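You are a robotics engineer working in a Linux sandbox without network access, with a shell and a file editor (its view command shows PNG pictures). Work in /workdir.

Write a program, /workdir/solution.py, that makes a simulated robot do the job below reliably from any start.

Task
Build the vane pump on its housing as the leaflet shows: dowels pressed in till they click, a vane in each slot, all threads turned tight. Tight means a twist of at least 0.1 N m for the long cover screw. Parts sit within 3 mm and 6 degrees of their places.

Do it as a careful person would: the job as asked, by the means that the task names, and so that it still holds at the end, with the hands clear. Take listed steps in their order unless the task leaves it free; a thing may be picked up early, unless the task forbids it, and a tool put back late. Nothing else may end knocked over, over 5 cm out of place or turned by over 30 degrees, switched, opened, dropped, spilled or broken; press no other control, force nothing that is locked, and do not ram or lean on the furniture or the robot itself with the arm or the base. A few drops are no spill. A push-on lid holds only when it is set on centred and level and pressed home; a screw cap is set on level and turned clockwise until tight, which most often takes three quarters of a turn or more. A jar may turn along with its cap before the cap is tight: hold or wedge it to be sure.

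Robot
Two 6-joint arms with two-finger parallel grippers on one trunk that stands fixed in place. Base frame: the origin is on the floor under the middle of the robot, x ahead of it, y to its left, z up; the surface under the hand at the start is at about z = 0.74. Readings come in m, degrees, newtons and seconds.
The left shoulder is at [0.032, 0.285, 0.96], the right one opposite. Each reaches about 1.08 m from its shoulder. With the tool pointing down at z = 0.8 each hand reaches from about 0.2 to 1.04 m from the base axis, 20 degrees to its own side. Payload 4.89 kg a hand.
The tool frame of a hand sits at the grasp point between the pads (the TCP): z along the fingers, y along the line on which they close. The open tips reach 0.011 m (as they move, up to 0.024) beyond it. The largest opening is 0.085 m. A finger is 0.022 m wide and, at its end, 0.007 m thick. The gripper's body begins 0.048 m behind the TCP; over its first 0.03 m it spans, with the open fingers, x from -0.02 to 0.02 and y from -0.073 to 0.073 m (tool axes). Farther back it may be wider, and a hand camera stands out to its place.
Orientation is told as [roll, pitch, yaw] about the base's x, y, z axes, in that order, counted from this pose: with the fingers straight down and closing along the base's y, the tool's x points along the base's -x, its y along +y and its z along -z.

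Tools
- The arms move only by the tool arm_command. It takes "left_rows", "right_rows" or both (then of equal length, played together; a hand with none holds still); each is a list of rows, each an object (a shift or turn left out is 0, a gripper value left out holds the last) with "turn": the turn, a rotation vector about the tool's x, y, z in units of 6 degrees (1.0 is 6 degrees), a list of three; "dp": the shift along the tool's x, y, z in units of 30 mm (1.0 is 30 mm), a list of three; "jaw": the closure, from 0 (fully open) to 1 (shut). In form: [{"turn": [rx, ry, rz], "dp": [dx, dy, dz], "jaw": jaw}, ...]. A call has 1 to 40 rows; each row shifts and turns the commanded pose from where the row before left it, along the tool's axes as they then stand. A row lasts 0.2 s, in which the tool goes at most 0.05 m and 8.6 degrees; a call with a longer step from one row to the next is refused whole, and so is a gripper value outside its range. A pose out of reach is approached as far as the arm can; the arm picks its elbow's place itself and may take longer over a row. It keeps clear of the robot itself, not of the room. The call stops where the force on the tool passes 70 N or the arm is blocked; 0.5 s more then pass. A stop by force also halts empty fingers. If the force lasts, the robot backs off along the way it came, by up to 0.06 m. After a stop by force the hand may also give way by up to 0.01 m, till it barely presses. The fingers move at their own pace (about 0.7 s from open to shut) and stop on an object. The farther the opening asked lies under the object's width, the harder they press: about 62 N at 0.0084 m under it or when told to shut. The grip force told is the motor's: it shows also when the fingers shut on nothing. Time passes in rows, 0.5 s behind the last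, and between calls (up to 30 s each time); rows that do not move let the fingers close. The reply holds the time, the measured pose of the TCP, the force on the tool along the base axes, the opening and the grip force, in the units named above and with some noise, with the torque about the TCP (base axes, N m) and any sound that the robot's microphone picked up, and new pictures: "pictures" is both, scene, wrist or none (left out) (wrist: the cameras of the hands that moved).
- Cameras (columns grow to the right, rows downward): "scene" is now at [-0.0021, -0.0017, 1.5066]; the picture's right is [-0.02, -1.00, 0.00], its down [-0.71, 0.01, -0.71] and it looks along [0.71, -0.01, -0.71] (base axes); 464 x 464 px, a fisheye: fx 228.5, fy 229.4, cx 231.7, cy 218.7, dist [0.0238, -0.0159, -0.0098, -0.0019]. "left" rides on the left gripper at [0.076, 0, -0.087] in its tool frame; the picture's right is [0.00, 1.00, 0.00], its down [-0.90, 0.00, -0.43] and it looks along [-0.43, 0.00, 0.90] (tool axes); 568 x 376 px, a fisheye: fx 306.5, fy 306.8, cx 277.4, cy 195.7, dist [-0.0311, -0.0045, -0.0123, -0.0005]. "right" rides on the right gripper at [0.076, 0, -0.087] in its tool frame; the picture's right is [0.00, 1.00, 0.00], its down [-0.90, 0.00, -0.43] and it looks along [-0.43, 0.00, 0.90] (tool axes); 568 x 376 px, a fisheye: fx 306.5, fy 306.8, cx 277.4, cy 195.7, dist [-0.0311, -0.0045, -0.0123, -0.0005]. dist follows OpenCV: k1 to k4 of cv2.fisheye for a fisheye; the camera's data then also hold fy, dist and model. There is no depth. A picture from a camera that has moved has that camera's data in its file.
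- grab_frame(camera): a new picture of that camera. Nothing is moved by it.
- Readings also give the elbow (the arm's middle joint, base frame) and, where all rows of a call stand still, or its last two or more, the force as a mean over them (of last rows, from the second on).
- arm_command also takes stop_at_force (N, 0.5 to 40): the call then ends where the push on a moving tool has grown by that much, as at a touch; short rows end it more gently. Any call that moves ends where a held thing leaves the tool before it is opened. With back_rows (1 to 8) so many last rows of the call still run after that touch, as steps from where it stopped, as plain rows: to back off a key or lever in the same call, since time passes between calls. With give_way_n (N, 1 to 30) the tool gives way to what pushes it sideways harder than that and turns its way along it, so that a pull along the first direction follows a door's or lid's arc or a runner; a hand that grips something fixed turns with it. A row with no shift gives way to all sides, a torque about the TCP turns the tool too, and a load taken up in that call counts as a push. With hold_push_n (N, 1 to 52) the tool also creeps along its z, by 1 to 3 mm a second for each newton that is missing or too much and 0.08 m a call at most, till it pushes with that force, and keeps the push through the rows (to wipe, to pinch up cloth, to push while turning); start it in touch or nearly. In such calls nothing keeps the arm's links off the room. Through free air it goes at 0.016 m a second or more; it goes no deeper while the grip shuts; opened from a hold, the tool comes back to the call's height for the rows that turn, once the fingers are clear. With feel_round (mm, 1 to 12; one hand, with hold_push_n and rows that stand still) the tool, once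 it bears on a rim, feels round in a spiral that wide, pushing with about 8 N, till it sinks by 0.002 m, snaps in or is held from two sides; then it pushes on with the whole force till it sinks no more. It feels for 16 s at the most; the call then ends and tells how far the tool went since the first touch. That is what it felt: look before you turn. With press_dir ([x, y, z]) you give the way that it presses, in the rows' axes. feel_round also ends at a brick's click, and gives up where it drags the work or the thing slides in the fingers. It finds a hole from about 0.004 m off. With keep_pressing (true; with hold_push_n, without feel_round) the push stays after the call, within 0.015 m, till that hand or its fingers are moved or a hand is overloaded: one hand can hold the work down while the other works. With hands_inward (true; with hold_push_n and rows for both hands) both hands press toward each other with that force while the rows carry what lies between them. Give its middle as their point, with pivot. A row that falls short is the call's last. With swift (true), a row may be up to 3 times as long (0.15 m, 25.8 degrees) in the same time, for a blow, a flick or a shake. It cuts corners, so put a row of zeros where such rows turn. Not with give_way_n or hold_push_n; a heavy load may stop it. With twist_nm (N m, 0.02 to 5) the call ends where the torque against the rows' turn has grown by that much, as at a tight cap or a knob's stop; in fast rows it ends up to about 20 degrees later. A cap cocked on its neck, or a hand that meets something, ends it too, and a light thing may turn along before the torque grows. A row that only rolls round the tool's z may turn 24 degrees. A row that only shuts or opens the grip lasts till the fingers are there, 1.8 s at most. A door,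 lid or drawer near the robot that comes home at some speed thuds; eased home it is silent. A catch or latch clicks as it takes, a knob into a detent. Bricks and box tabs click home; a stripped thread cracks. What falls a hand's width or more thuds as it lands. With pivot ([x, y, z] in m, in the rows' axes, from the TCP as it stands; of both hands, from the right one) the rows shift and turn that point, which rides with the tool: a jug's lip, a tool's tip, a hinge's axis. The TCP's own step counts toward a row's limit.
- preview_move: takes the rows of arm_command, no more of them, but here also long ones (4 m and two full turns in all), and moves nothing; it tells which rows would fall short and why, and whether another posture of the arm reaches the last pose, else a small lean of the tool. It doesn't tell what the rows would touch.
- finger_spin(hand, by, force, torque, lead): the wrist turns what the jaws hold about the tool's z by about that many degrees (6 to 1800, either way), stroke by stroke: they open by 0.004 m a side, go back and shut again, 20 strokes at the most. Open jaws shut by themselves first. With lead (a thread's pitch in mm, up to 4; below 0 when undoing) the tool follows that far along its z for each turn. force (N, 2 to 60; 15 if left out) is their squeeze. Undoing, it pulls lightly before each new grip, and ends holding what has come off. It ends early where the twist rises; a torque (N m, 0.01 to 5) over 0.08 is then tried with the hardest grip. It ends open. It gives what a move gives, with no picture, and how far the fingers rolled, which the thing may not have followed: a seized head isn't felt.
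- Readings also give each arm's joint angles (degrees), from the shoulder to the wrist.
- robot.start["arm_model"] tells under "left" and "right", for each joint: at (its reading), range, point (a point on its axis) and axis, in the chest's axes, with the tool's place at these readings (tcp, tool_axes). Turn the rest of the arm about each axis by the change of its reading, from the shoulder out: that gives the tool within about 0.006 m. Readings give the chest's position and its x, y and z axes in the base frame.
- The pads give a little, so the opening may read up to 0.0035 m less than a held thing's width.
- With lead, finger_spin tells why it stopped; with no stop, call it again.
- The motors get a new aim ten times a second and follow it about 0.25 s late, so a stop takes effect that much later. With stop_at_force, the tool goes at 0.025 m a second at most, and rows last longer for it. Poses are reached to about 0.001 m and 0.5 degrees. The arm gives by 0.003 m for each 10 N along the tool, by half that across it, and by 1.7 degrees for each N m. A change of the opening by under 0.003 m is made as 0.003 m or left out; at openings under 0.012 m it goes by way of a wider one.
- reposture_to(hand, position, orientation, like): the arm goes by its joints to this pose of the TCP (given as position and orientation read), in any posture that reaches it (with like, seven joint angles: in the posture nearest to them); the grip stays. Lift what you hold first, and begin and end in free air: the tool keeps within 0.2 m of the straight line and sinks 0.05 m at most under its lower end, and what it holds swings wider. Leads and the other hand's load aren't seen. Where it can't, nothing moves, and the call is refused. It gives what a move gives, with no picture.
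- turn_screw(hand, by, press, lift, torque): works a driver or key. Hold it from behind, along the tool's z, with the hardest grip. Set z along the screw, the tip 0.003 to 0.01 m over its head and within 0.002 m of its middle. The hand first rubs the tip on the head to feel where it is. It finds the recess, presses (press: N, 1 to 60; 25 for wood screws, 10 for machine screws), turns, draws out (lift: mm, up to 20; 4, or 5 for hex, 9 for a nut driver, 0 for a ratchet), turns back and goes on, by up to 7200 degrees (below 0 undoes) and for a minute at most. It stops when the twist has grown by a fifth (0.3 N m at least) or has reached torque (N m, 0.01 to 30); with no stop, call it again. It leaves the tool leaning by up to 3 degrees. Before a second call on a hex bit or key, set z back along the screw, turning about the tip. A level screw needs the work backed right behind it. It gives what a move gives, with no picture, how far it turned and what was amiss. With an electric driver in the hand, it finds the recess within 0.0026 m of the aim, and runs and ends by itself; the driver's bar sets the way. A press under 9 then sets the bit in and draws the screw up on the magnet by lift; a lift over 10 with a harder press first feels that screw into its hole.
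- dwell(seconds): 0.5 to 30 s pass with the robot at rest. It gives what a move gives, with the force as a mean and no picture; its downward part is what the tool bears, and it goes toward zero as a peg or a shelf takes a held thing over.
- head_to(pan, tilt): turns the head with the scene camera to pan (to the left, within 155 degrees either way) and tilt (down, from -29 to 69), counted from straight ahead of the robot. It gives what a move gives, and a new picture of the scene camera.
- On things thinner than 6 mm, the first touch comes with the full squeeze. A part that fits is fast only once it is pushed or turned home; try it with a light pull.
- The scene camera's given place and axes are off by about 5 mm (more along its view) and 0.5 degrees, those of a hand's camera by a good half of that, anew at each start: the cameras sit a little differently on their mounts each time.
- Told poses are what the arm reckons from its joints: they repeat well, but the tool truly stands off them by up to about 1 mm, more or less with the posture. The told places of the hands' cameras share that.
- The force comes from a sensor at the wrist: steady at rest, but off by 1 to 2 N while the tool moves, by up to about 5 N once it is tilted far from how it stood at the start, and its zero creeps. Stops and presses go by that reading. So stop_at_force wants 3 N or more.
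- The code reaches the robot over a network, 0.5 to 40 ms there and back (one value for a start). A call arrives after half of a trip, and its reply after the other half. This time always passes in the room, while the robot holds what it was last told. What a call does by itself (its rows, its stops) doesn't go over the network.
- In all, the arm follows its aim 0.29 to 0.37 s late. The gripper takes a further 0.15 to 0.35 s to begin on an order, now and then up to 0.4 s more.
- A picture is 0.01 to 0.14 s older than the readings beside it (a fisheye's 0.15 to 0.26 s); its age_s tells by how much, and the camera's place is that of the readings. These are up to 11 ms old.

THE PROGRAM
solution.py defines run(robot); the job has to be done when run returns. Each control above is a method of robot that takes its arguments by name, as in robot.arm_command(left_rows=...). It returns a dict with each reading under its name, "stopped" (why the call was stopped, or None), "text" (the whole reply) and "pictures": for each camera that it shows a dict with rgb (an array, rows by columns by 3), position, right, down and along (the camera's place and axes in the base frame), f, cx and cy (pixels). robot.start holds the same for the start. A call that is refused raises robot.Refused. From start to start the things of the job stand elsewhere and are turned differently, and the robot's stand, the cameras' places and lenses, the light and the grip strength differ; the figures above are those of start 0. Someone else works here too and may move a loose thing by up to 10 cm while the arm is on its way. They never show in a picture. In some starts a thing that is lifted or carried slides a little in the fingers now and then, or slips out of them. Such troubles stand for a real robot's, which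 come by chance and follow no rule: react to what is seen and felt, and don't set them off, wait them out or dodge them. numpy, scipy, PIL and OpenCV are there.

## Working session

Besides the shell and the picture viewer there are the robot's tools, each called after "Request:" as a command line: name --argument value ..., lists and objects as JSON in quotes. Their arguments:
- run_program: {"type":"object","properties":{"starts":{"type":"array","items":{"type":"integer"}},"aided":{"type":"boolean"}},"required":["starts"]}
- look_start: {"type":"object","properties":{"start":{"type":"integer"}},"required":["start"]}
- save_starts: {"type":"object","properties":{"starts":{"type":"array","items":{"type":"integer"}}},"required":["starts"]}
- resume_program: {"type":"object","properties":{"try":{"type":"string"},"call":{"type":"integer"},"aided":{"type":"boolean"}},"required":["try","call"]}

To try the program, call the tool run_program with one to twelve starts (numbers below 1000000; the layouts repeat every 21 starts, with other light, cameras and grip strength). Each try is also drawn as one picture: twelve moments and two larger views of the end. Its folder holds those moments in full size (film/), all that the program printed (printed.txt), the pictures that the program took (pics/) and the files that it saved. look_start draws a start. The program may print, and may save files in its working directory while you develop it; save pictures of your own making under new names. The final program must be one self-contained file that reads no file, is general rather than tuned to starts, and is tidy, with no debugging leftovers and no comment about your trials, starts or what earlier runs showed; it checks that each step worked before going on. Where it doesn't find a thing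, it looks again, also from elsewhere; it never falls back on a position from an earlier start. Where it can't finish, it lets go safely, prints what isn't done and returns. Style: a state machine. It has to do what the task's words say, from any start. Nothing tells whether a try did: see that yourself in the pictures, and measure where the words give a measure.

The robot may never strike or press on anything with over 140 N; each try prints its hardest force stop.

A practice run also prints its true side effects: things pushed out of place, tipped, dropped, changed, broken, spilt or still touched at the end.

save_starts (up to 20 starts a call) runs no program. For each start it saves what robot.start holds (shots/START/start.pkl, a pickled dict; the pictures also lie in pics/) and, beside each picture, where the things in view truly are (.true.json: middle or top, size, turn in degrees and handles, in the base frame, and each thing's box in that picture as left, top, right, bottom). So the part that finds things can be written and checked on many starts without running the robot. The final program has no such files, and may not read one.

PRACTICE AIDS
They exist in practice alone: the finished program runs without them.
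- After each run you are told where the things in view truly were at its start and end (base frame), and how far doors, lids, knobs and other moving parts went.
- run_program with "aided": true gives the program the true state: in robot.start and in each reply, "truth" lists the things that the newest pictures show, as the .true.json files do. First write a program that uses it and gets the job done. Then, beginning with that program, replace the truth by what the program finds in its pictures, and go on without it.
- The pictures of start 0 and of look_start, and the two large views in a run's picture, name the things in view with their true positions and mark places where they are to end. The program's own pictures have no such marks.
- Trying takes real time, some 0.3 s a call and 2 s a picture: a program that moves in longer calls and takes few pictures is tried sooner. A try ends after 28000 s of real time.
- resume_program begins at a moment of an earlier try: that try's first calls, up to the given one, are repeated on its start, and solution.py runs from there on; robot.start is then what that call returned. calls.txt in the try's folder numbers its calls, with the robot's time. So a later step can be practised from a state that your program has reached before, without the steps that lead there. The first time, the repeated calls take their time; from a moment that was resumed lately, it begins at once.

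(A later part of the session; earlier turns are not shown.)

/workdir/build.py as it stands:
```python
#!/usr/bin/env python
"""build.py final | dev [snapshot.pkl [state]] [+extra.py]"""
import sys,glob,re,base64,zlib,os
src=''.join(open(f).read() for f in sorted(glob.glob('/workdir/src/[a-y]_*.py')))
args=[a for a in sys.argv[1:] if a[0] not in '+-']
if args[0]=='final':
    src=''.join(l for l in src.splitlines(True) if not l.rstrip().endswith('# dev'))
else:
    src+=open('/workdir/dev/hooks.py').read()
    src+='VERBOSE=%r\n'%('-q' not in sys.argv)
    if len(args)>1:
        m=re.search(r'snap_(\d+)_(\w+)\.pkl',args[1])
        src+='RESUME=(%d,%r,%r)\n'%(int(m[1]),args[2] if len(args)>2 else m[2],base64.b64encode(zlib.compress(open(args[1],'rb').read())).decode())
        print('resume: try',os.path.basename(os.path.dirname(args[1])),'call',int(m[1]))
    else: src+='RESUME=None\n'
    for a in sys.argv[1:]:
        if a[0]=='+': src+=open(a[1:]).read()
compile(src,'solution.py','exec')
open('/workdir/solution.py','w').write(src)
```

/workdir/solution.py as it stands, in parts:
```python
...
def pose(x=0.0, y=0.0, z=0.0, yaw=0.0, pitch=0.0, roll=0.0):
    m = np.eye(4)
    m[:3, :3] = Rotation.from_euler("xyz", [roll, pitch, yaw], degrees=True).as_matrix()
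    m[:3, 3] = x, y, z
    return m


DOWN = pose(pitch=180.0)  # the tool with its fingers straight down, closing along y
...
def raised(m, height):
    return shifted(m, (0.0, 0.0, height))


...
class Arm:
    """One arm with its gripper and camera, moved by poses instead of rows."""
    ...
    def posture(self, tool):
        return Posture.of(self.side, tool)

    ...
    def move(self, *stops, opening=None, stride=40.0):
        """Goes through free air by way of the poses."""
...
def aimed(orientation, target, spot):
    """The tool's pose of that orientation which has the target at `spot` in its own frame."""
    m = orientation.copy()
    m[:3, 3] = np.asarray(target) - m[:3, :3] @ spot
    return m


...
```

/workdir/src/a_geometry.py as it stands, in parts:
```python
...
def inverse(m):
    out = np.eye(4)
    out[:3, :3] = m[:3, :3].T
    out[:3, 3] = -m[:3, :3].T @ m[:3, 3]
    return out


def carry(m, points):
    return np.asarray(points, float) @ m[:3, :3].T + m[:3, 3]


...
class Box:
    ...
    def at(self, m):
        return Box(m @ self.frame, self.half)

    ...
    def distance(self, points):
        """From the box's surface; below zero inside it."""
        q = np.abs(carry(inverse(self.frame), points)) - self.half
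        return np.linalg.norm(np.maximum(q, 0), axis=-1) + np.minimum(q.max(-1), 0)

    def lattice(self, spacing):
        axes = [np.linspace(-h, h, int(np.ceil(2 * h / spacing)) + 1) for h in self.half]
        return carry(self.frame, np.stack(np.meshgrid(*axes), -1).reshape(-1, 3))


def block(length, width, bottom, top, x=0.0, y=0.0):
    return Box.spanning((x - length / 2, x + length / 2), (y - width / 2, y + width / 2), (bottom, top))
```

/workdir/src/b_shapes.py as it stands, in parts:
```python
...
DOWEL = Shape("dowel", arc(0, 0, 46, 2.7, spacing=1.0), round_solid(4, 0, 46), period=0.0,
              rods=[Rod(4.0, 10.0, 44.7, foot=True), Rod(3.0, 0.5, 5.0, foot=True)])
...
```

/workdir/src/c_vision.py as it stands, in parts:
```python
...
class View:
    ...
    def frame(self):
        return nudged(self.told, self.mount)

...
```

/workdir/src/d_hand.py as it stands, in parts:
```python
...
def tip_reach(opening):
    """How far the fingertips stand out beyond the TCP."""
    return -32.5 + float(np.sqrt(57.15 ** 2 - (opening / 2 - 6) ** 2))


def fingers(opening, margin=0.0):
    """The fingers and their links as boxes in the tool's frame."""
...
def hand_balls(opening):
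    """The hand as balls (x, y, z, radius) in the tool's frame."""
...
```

View /workdir/view/s81.png

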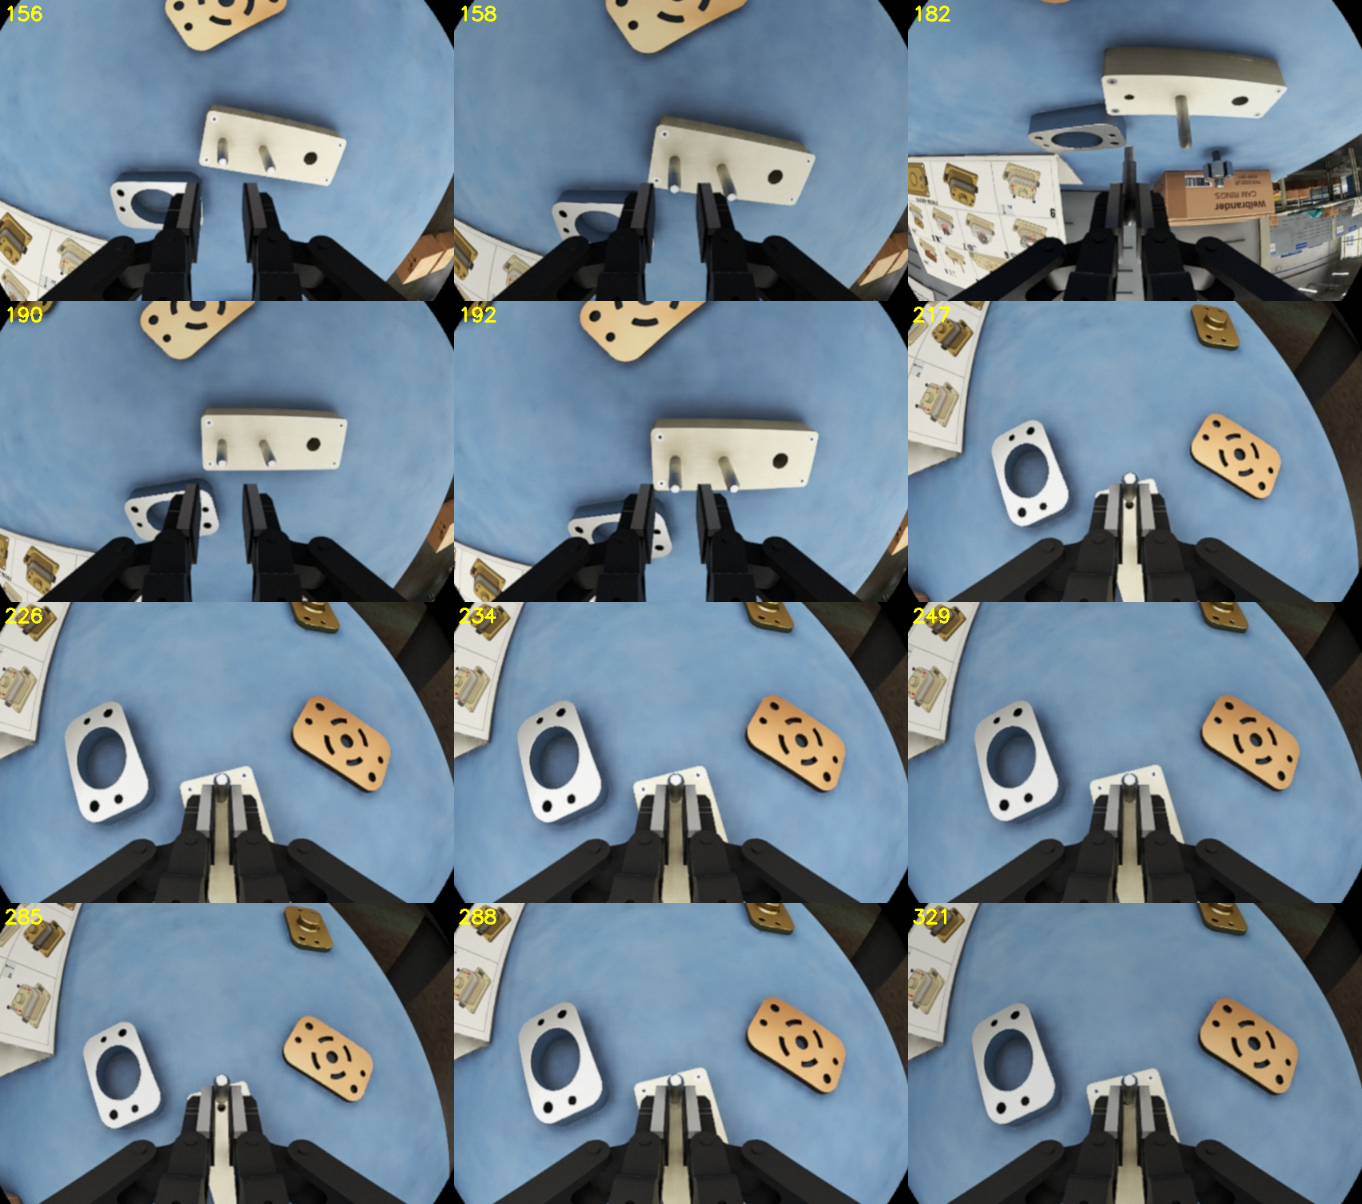

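```bash
cd /workdir && python3 - <<'EOF'
import cv2,numpy as np
D='runs/070_start81/pics/'
def crop(n,x,y,w=110,h=90,S=4):
    im=cv2.imread(D+n+'_left.png')[y-h//2:y+h//2,x-w//2:x+w//2]; im=cv2.resize(im,(440,360),interpolation=cv2.INTER_CUBIC); cv2.putText(im,n,(5,25),0,.8,(0,255,255),2); return im
def full(n):
    im=cv2.resize(cv2.imread(D+n+'_left.png'),(440,292)); cv2.putText(im,n,(5,25),0,.8,(0,255,255),2); return im
rows=[[crop('226',290,225),crop('253',277,230),crop('263',277,230)],[full(n) for n in ('241','243','245')],[full(n) for n in ('378','380','382')],[full(n) for n in ('385','387','389')]]
cv2.imwrite('view/s81.png',np.vstack([np.hstack(r) for r in rows]))
EOF
sed -n '/^def dowel_like/,/^def /p;/^def propped_vane/,/^def /p' src/f_finding.py | head -5; sed -n 140,252p src/f_finding.py; sed -n 186,215p src/b_shapes.py; grep -n "^DOWEL\b\|^DOWEL =" -A3 src/b_shapes.py
```

```text
def propped_vane(views, near, boxes):
    """How a vane with its middle about there may rest at any slant, in the mouth of its slot or against something."""
    middle, matches = pose(z=VANE.height / 2), []
    for turn in itertools.product(range(0, 180, 36), range(-60, 61, 30), range(0, 180, 45)):
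        match = fit(views, VANE, pose(*near, *turn) @ inverse(middle), (5, 5, 5, 20, 20, 20), (12, 9, 6, 4, 2), pivot=middle)
    match = max(matches, key=lambda match: match.support)
    match.support -= DOUBT_IN_RACK
    return match


def propped_vane(views, near, boxes):
    """How a vane with its middle about there may rest at any slant, in the mouth of its slot or against something."""
    middle, matches = pose(z=VANE.height / 2), []
    for turn in itertools.product(range(0, 180, 36), range(-60, 61, 30), range(0, 180, 45)):
        match = fit(views, VANE, pose(*near, *turn) @ inverse(middle), (5, 5, 5, 20, 20, 20), (12, 9, 6, 4, 2), pivot=middle)
        centre = (match.pose @ middle)[:3, 3]
        if match.seen > 0.4 and min(centre[2] - TABLE, *(box.distance(centre) for box in boxes)) > 1.5:
            matches.append(match)
    for match in sorted(matches, key=lambda match: -match.support)[:1]:
        alike = [match.pose @ middle @ pose(yaw=yaw, roll=roll) @ inverse(middle) for yaw in (0, 180) for roll in (0, 180)]
        flat = abs(match.pose[2, 1]) > abs(match.pose[2, 0]) + 0.2
        spin = 90.0 if flat else 0.0
        shape, m = as_toppled(VANE, max(alike, key=lambda m: m[2, 2] - (m @ pose(yaw=-spin))[2, 0]), spin)
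        shape.like = VANE_FLAT if flat else VANE_ON_EDGE
        yield Match(m, match.support - DOUBT_OF_SLANT, match.seen), shape


SLOPES = [pose(yaw=yaw, pitch=slant) @ pose(yaw=-yaw)
          for slant, count in ((0, 1), (18, 6), (36, 11), (54, 15)) for yaw in np.arange(count) * 360 / count]


def slanted_matches(views, shape, site, within):
    """Matches of a slab near the site, at any slant and either way up. Each picture is searched by itself."""
    sides = [(shape, pose(z=-shape.face[0, 2]))]
    if shape.underside is not None:
        sides.append((replace(shape, face=shape.underside * (1, -1, 1, 1, -1, 1), more=[]), pose(roll=180)))
    views = sorted((view for view in views if view.sees(raised(site, 20)[None, :3, 3])[0]),
                   key=lambda view: apart(view.frame, site))[:3]
    guesses, span = [], (-within, within)
    for view, slope, height, (side, turn) in itertools.product(views, SLOPES, (15, 35, 55), sides):
        plane = raised(site, height) @ slope
        guesses += [(score, view, plane @ pose(*m[:2, 3], yaw=yaw_of(m)) @ turn)
                    for score, m in search([view.within(plane)], side, span, span, -side.face[0, 2], 2.5, 1)]
    play, middle = (5, 5, 15, 8, 8, 5), pose(z=shape.face[0, 2])
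    rough = [fit([view], shape, guess, play, (8, 6, 4, 3), pivot=middle)
             for _, view, guess in sorted(guesses, key=lambda guess: -guess[0])[:12]]
    return [fit(views, shape, match.pose, play, (6, 4, 3, 2, 1.5), pivot=middle) for match in rough]


def slab_lies(views, shape, xs, ys, bench):
    """How a stray slab may rest in that area: where something unknown shows, or on the pump."""
    screened = [view.screened([box.grown(np.array([2.0, 2.0, -0.5])) for box in bench.boxes()]) for view in views]
    slabs = [thing for thing in bench.things if thing.shape in SLABS and thing.stands]
    if np.ptp(ys) < 50:
        sites, within = [pose(np.mean(xs), np.mean(ys))], 25.0
    else:
        sites, within = [patch.frame for patch in patches(screened, xs, ys, bench) if patch.half[:2].min() > 9][:3], 50.0
        sites += [thing.pose for thing in slabs if thing.shape is HOUSING]
    found = []
    for site in sites:
        for match in slanted_matches(views, shape, pose(*site[:2, 3], TABLE), within):
            middle = carry(match.pose, (0, 0, shape.face[0, 2] / 2))
            inside = any(box.distance(middle) < 1 for thing in slabs for box in thing.boxes())
            lowest = min(box.at(match.pose).lattice(1e4)[:, 2].min() for box in shape.solids)
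            match.support -= DOUBT_OF_SLANT
            if match.seen > 0.3 and not inside and lowest > TABLE - 9:
                found.append((match, shape))
    return sorted(found, key=lambda entry: -entry[0].support)


def likely_lies(views, kind, xs, ys, bench):
    """How a stray thing may rest in that area, on the bench, on another thing or back in its rack: (match, shape),
    the best first."""
    if kind in SLABS:
        return slab_lies(views, kind, xs, ys, bench)
    boxes = bench.boxes()
    views = [view.screened([box.grown(np.array([2.0, 2.0, -0.5])) for box in boxes]) for view in views]
    unshaded = [view.unshaded() for view in views]
    grounds = [patch.grown(np.array([8.0, 8.0, 0.0])) for patch in patches(views, xs, ys, bench)]
    grounds += [box for box in boxes if box.half[:2].min() > 12]
    found, middle = [], pose(np.mean(xs), np.mean(ys))
    rack, seats = bench.vacancies(kind)
    for seat in seats:
        if apart(rack.pose @ seat, middle) < np.ptp(ys) / 2:
            found.append((fit(views, kind, rack.pose @ seat, (1, 1, 0.3, 0.05, 0.05, 2), (3, 2, 1.5)), kind))
            found[-1][0].support -= DOUBT_IN_RACK
            if kind is DOWEL:
                found.append((leaning_dowel(views, raised(rack.pose @ seat, 10)), DOWEL_LEANING))
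    for ground, shape in itertools.product(grounds, lies_of(kind)):
        corners = ground.lattice(1e4)
        low, high = np.maximum(corners.min(0)[:2], (xs[0], ys[0])), np.minimum(corners.max(0)[:2], (xs[1], ys[1]))
        if (high - low).min() < 3:
            continue

        def possible(points):
            return np.all([box.distance(points + (0, 0, 1.5)) > 1 for box in boxes], 0) & (ground.distance(points) < 1)

        height = corners[:, 2].max()
        on_thing = height > TABLE + 1
        shown = views if on_thing else {DOWEL_LYING: unshaded, SCREW_LYING: views + unshaded}.get(shape, views)
        for _, guess in search(shown, shape, *zip(low, high), height, np.clip(shape.radius / 18, 0.7, 1.5), 2, possible):
            turns, reaches = range(0, 360, 180 if shape.period == 360 else 360), (4, 3, 2, 1.5)
            if kind is ROTOR and shape.tilt and np.ptp(ys) < 50:  # from above it is too round to tell which way it fell
                turns, reaches = range(0, 360, 15), (8, 6, *reaches)
            for turn in turns:
                match = fit(shown, shape, guess @ pose(yaw=turn), (3, 3, 0.3, 0.05, 0.05, 6), reaches)
                if shape is DOWEL_LYING:
                    match.pose = max(match.pose, match.pose @ pose(yaw=180), key=lambda m: shoulder_step(unshaded, m))
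                if on_thing:
                    match.support -= DOUBT_ON_TOP
                elif match.support > 0.3:
                    match.support *= min(lies_free(views, shape, match.pose) / 0.85, 1.0)
                found.append((match, shape))
    found = sorted((entry for entry in found if entry[0].seen > 0.3), key=lambda entry: -entry[0].support)
    for match, shape in found[:1]:
        if kind is VANE and np.ptp(ys) < 50 and match.support < 0.5:
            found += propped_vane(views, carry(match.pose @ shape.lie, (0, 0, kind.height / 2)), boxes)
    return sorted(found, key=lambda entry: -entry[0].support)

ROTOR_RODS = (Rod(6.0, 0.6, 19.0, foot=True), Rod(20.8, 19.0, 38.7, True, True), Rod(6.0, 38.7, 50.4, crown=True))
SCREW_RODS = (Rod(2.7, 0.3, 45.0, foot=True), Rod(5.25, 45.0, 48.5, True, True))
DOWEL_RODS = (Rod(2.9, 0.4, 9.5, foot=True), Rod(3.8, 11.0, 42.0), Rod(2.7, 45.0, 45.5, crown=True))
SEAL_RODS = (Rod(12.0, 0.0, 8.0, True, True),)
ROTOR_TIPPED = Toppled(ROTOR, 51.0, 20.2, ROTOR_RODS)
ROTOR_ON_RIM = Toppled(ROTOR, 90.0, 20.7, ROTOR_RODS)
ROTOR_OVER = Toppled(ROTOR, 141.4, 23.3, ROTOR_RODS)
SEAL_ON_RIM = Toppled(SEAL, 90.0, 12.0, SEAL_RODS)
SEAL_OVER = Toppled(SEAL, 180.0, 4.0, SEAL_RODS, period=0.0)
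DOWEL_LYING = Toppled(DOWEL, 90.0, 4.0, DOWEL_RODS)
DOWEL_LEANING = Toppled(DOWEL, 36.0, 16.0, DOWEL_RODS)  # with its stub caught in the mouth of a hole
SCREW_LYING = Toppled(SCREW, 86.8, 4.1, SCREW_RODS)
SCREW_OVER = Toppled(SCREW, 180.0, 24.5, SCREW_RODS, period=0.0)
VANE_FLAT = Toppled(VANE, 90.0, 2.5, spin=90.0, period=180.0)
VANE_ON_EDGE = Toppled(VANE, 90.0, 6.0, period=180.0)
TOPPLED = (ROTOR_TIPPED, ROTOR_ON_RIM, ROTOR_OVER, SEAL_ON_RIM, SEAL_OVER, DOWEL_LYING, SCREW_LYING, SCREW_OVER,
           VANE_FLAT, VANE_ON_EDGE, *(Toppled(layer, 90.0, 45.8, spin=end) for layer in LAYERS for end in (0, 180)))


def as_toppled(shape, m, spin=0.0):
    """The toppled shape and the level pose that describe a thing of that pose, whatever its slant."""
    yaw, pitch, roll = Rotation.from_matrix((m @ pose(yaw=-spin))[:3, :3]).as_euler("ZYX", degrees=True)
    x, y, z = carry(m, (0, 0, shape.height / 2))
    return Toppled(shape, pitch, z - TABLE, spin=spin, roll=roll), pose(x, y, TABLE, yaw)


def lies_of(shape):
    """All the ways in which that kind of thing can rest, the more upright first."""
    return [shape.upright] + [other for other in TOPPLED if other.upright is shape.upright]
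169:DOWEL = Shape("dowel", arc(0, 0, 46, 2.7, spacing=1.0), round_solid(4, 0, 46), period=0.0,
170-              rods=[Rod(4.0, 10.0, 44.7, foot=True), Rod(3.0, 0.5, 5.0, foot=True)])
171-VANE = Shape("vane", outline(12, 5, 20, 0.3, 1.0), [block(12, 5, 0, 20)], more=[cuboid(12, 5, 20, 0)],
172-             cores=[block(11.6, 4.6, 0.2, 19.8)])
```

View /workdir/view/s81.png

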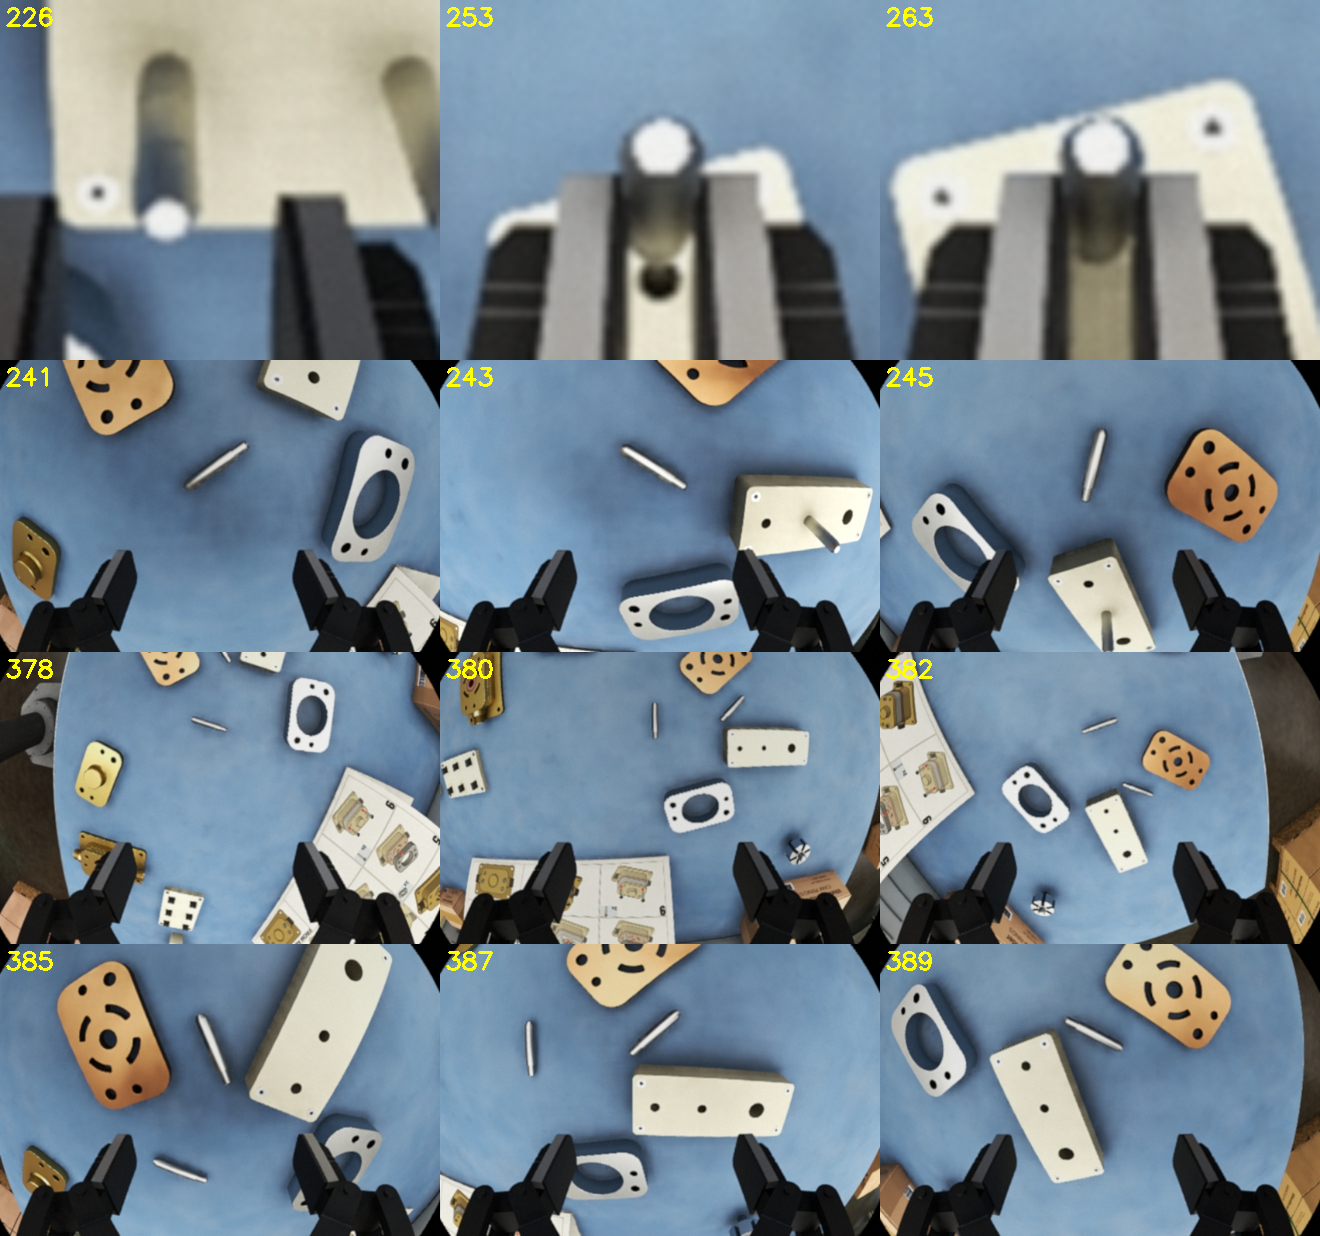

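```bash
cd /workdir && cat > dev/probe.py <<'EOF'
def run(robot):
    print(robot.start["text"][:1500])
    for cam in ("scene", "left"):
        r = robot.grab_frame(camera=cam)
        print([(t["name"], t["centre"], t.get("yaw"), t.get("tilt")) for t in r.get("truth", []) if "dowel" in t["name"] or "ring" in t["name"] or "plate" in t["name"]])
EOF
cp dev/probe.py solution.py; python3 - <<'EOF'
import cv2,numpy as np
D='/workdir/runs/070_start81/'
import glob
print(sorted(glob.glob(D+'film/*')))
EOF
```

```text
['/workdir/runs/070_start81/film/00_0s.png', '/workdir/runs/070_start81/film/01_55s.png', '/workdir/runs/070_start81/film/02_101s.png', '/workdir/runs/070_start81/film/03_156s.png', '/workdir/runs/070_start81/film/04_229s.png', '/workdir/runs/070_start81/film/05_333s.png', '/workdir/runs/070_start81/film/06_513s.png', '/workdir/runs/070_start81/film/07_714s.png', '/workdir/runs/070_start81/film/08_888s.png', '/workdir/runs/070_start81/film/09_1039s.png', '/workdir/runs/070_start81/film/10_1279s.png', '/workdir/runs/070_start81/film/11_1450s.png']
```

Request:
resume_program --try "070_start81" --call 333 --aided true

```text
start 81: the program ran to its end; ended at 623 s after 2 calls; force stops 1, the hardest at 465 N; side effects: none; picture: runs/072_start81/film.png
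truly, at the start (base frame, m): vane pump housing middle [0.862, 0.065, 0.757], turned 42.0 degrees; lip seal middle [0.694, -0.126, 0.744], turned -16.0 degrees; bronze port plate middle [0.756, 0.305, 0.744], turned 132.0 degrees; cam ring middle [0.95, 0.273, 0.75], turned -78.0 degrees; slotted rotor middle [1.042, 0.445, 0.765], turned 53.0 degrees; carbon vane middle [0.84, -0.08, 0.754], turned 0.0 degrees; carbon vane middle [0.84, -0.12, 0.754], turned 0.0 degrees; carbon vane middle [0.84, -0.16, 0.754], turned 0.0 degrees; carbon vane middle [0.88, -0.08, 0.754], turned 0.0 degrees; carbon vane middle [0.88, -0.12, 0.754], turned 0.0 degrees; carbon vane middle [0.88, -0.16, 0.754], turned 0.0 degrees; vane pump cover middle [0.694, 0.121, 0.752], turned -106.0 degrees; stepped dowel middle [0.87, 0.358, 0.776], turned -90.0 degrees; stepped dowel middle [0.87, 0.324, 0.776], turned -90.0 degrees; long cover screw middle [0.87, -0.23, 0.768], turned -90.0 degrees; long cover screw middle [0.87, -0.27, 0.768], turned -90.0 degrees
truly, at the end (base frame, m): vane pump housing middle [0.721, -0.029, 0.757], turned -1.0 degrees; lip seal middle [0.721, -0.029, 0.77], turned -18.0 degrees; bronze port plate middle [0.756, 0.305, 0.744], turned 132.0 degrees; cam ring middle [0.95, 0.273, 0.75], turned -78.0 degrees; slotted rotor middle [1.042, 0.445, 0.765], turned 53.0 degrees; carbon vane middle [0.84, -0.08, 0.754], turned 0.0 degrees; carbon vane middle [0.84, -0.12, 0.754], turned 0.0 degrees; carbon vane middle [0.84, -0.16, 0.754], turned 0.0 degrees; carbon vane middle [0.88, -0.08, 0.754], turned 0.0 degrees; carbon vane middle [0.88, -0.12, 0.754], turned 0.0 degrees; carbon vane middle [0.88, -0.16, 0.754], turned 0.0 degrees; vane pump cover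 middle [0.694, 0.121, 0.752], turned -106.0 degrees; stepped dowel middle [0.821, 0.321, 0.744], turned 44.0 degrees; stepped dowel middle [0.833, 0.222, 0.744], turned -94.0 degrees; long cover screw middle [0.87, -0.23, 0.768], turned -90.0 degrees; electric cross screwdriver middle [0.85, -0.371, 0.899], turned 0.0 degrees
time: 622.7
left_position: [0.8093, 0.223, 0.8341]
left_orientation: [-0.2, -0.2, -4.5]
left_contact_force: [0.3, 0.2, -0.2]
left_mean force: [-0.08, 0.34, -0.23]
left_wrist_torque: [-0.04, 0.05, -0.04]
left_opening: 0.0295
left_gripper_force: 0.1
left_joint angles: [4.7, 47.0, 0.0, 69.3, 116.4, 89.8, 0.2]
left_elbow: [0.3689, 0.3869, 1.25]
right_position: [0.5491, -0.4486, 1.081]
right_orientation: [-0.1, -0.1, -0.2]
right_contact_force: [0.5, 0.1, 0.2]
right_mean force: [0.45, 0.26, 0.11]
right_wrist_torque: [-0.02, 0.06, 0.01]
right_opening: 0.0
right_gripper_force: 33.8
right_joint angles: [-19.2, -2.2, 0.0, 101.3, 99.1, 90.1, -18.9]
right_elbow: [0.0469, -0.408, 1.3852]
left joints allow a turn about the tool's z of: [170.0, -170.0]
chest position: [-0.0001, -0.0001, 0.9599]
chest axes: [[1.0, 0.0, 0.0], [0.0, 1.0, 0.0], [0.0, 0.0, 1.0]]
head pan, tilt: [-17.4, 51.7]
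stops so far: 1, the hardest at 465 N
[('bronze port plate', [0.756, 0.305, 0.744], 132.0, 0), ('cam ring', [0.95, 0.273, 0.75], -78.0, 0), ('stepped dowel', [0.821, 0.321, 0.744], 44.0, 90), ('stepped dowel', [0.833, 0.222, 0.744], -94.0, 90)]
[('bronze port plate', [0.756, 0.305, 0.744], 132.0, 0), ('cam ring', [0.95, 0.273, 0.75], -78.0, 0), ('stepped dowel', [0.821, 0.321, 0.744], 44.0, 90), ('stepped dowel', [0.833, 0.222, 0.744], -94.0, 90)]
```

```bash
cd /workdir && ./build.py final && cat >> solution.py <<'EOF'


def run(robot):
    r = robot.grab_frame(camera="left")
    s = robot.start
    print({k: s[k] for k in s if k.startswith("left_") and "joint" not in k})
    print([(t["name"], t["centre"], t.get("yaw"), t.get("tilt")) for t in r.get("truth", []) if "dowel" in t["name"]])
    robot.start["pictures"] = {h: robot.grab_frame(camera=h)["pictures"][h] for h in ("left", "right")}
    arm = Arm(robot, "right")
    goal = aimed(pose(yaw=60, pitch=-45) @ DOWN, (870, 340, 790), (-20, 0, 120))
    print(goal, arm.posture(goal).stretch)
    r = robot.head_to(pan=21, tilt=40)
    print([(t["name"], t["centre"], t.get("yaw"), t.get("tilt")) for t in r.get("truth", []) if "dowel" in t["name"]])
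    left = Arm(robot, "left")
    left.move(raised(left.aim, 30), stride=5.0)
    r = robot.grab_frame(camera="left")
    print([(t["name"], t["centre"], t.get("yaw"), t.get("tilt")) for t in r.get("truth", []) if "dowel" in t["name"]])
EOF
```

```text
(no output)
```

Request:
resume_program --try "070_start81" --call 321 --aided true

```text
start 81: the program ran to its end; ended at 596 s after 6 calls; force stops 0; side effects: vp dowel is still touched; picture: runs/073_start81/film.png
truly, at the start (base frame, m): vane pump housing middle [0.862, 0.065, 0.757], turned 42.0 degrees; lip seal middle [0.694, -0.126, 0.744], turned -16.0 degrees; bronze port plate middle [0.756, 0.305, 0.744], turned 132.0 degrees; cam ring middle [0.95, 0.273, 0.75], turned -78.0 degrees; slotted rotor middle [1.042, 0.445, 0.765], turned 53.0 degrees; carbon vane middle [0.84, -0.08, 0.754], turned 0.0 degrees; carbon vane middle [0.84, -0.12, 0.754], turned 0.0 degrees; carbon vane middle [0.84, -0.16, 0.754], turned 0.0 degrees; carbon vane middle [0.88, -0.08, 0.754], turned 0.0 degrees; carbon vane middle [0.88, -0.12, 0.754], turned 0.0 degrees; carbon vane middle [0.88, -0.16, 0.754], turned 0.0 degrees; vane pump cover middle [0.694, 0.121, 0.752], turned -106.0 degrees; stepped dowel middle [0.87, 0.358, 0.776], turned -90.0 degrees; stepped dowel middle [0.87, 0.324, 0.776], turned -90.0 degrees; long cover screw middle [0.87, -0.23, 0.768], turned -90.0 degrees; long cover screw middle [0.87, -0.27, 0.768], turned -90.0 degrees
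truly, at the end (base frame, m): vane pump housing middle [0.721, -0.029, 0.757], turned -1.0 degrees; lip seal middle [0.721, -0.029, 0.77], turned -18.0 degrees; bronze port plate middle [0.756, 0.305, 0.744], turned 132.0 degrees; cam ring middle [0.95, 0.273, 0.75], turned -78.0 degrees; slotted rotor middle [1.042, 0.445, 0.765], turned 53.0 degrees; carbon vane middle [0.84, -0.08, 0.754], turned 0.0 degrees; carbon vane middle [0.84, -0.12, 0.754], turned 0.0 degrees; carbon vane middle [0.84, -0.16, 0.754], turned 0.0 degrees; carbon vane middle [0.88, -0.08, 0.754], turned 0.0 degrees; carbon vane middle [0.88, -0.12, 0.754], turned 0.0 degrees; carbon vane middle [0.88, -0.16, 0.754], turned 0.0 degrees; vane pump cover middle [0.694, 0.121, 0.752], turned -106.0 degrees; stepped dowel middle [0.87, 0.359, 0.776], turned -27.0 degrees; stepped dowel middle [0.869, 0.325, 0.816], turned 2.0 degrees; long cover screw middle [0.87, -0.23, 0.768], turned -90.0 degrees; long cover screw middle [0.87, -0.27, 0.768], turned -90.0 degrees
{'left_position': [0.8741, 0.3451, 0.8019], 'left_orientation': [0.1, 46.2, 75.4], 'left_contact_force': [0.4, 0.4, 0.4], 'left_wrist_torque': [0.01, -0.05, 0.01], 'left_opening': 0.0075, 'left_gripper_force': 46.9, 'left_elbow': [0.4382, 0.5149, 1.13]}
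[('stepped dowel', [0.87, 0.36, 0.776], -26.0, 6), ('stepped dowel', [0.869, 0.325, 0.786], 2.0, 0)]
[[-3.53553391e-01 -8.66025404e-01  3.53553391e-01  8.20502525e+02]
 [-6.12372436e-01  5.00000000e-01  6.12372436e-01  2.54267859e+02]
 [-7.07106781e-01  0.00000000e+00 -7.07106781e-01  8.60710678e+02]
 [ 0.00000000e+00  0.00000000e+00  0.00000000e+00  1.00000000e+00]] 769.2692426679498
[('stepped dowel', [0.87, 0.36, 0.776], -26.0, 6), ('stepped dowel', [0.869, 0.325, 0.786], 2.0, 0)]
[('stepped dowel', [0.87, 0.359, 0.776], -27.0, 0), ('stepped dowel', [0.869, 0.325, 0.816], 2.0, 0)]
```

```bash
cd /workdir/tools && cat > t73.py <<'EOF'
import lib
from lib import *
tool=pose(874.1,345.1,801.9,75.4,46.2,0.1)@DOWN
box=block(8,8,753,799,870,358)
print('DOWEL solids',[(np.round(b.frame[:3,3]),b.half) for b in DOWEL.solids])
solids=[b.at(pose(870,358,753)) for b in DOWEL.solids]
print('top in tool',np.round(carry(inverse(tool),(870,358,799)),1),'held foot',np.round(carry(inverse(tool),(869,325,763)),1), tip_reach(7.5))
for dz in (0,-10,20):
  t=raised(tool,dz)
  for op in (7.5,14):
    hb=hand_balls(op); c=carry(t,hb[:,:3])+(0,0,1.2)
    g=np.min([s.distance(c) for s in solids],0)-hb[:,3]
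    pts=np.vstack([s.lattice(1.0) for s in solids])
    print(dz,op,'balls',round(g.min(),1),np.round(hb[g.argmin()],1),'boxes',[round(float(f.at(t).distance(pts).min()),1) for f in fingers(op)])
EOF
OMP_NUM_THREADS=1 python3 t73.py 2>&1 | tail -30 | cut -c1-220; grep -n "hand_balls\|jaw_balls\|\.clearance(" ../src/*.py | cut -c1-170
```

```text
DOWEL solids [(array([ 0.,  0., 23.]), array([ 4.  ,  2.32, 23.  ])), (array([ 0.,  0., 23.]), array([ 4.  ,  2.32, 23.  ])), (array([ 0.,  0., 23.]), array([ 4.  ,  2.32, 23.  ]))]
top in tool [-10.    7.2  -6.2] held foot [-13.7  -0.2  41.9] 24.6056914851751
0 7.5 balls 0.6 [-11.    4.2   2.6   1.5] boxes [6.5, 6.9, 15.8, 13.5, 24.7, -3.2, -0.1, 12.9, 10.4, 23.1, 40.5]
0 14 balls 0.1 [-11.    7.5   2.6   1.5] boxes [9.8, 10.0, 17.6, 15.5, 25.2, -3.2, 0.1, 12.9, 10.4, 23.1, 40.5]
-10 7.5 balls -2.4 [ -4.    4.2 -11.4   1.5] boxes [6.5, 6.5, 10.3, 8.6, 18.0, -3.4, -6.5, 6.0, 3.0, 16.0, 33.6]
-10 14 balls -2.4 [ -4.    7.5 -11.4   1.5] boxes [9.8, 9.8, 12.9, 11.6, 18.7, -3.5, -4.2, 6.0, 3.0, 16.0, 33.6]
20 7.5 balls 10.5 [-11.    4.2  15.6   1.5] boxes [14.1, 17.4, 29.7, 30.7, 41.6, 10.4, 14.4, 28.1, 29.5, 40.7, 54.9]
20 14 balls 10.5 [-11.    7.5  15.6   1.5] boxes [15.9, 19.2, 30.7, 31.7, 41.9, 10.4, 14.4, 28.1, 29.5, 40.7, 54.9]
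../src/d_hand.py:28:def hand_balls(opening):
../src/d_hand.py:41:def jaw_balls(opening):
../src/e_bench.py:153:        hand = np.vstack([hand_balls(opening), *load])
../src/e_bench.py:160:        return not balls or self.clearance(np.vstack(balls), ignore, floor) > margin + 10 * (not arm.calibrated)
../src/g_handling.py:201:        options, hand, driver = [], hand_balls(opening), self.bench.one(DRIVER)
../src/g_handling.py:202:        between = [] if thing.shape.upright in SLABS else [jaw_balls(opening)]
```

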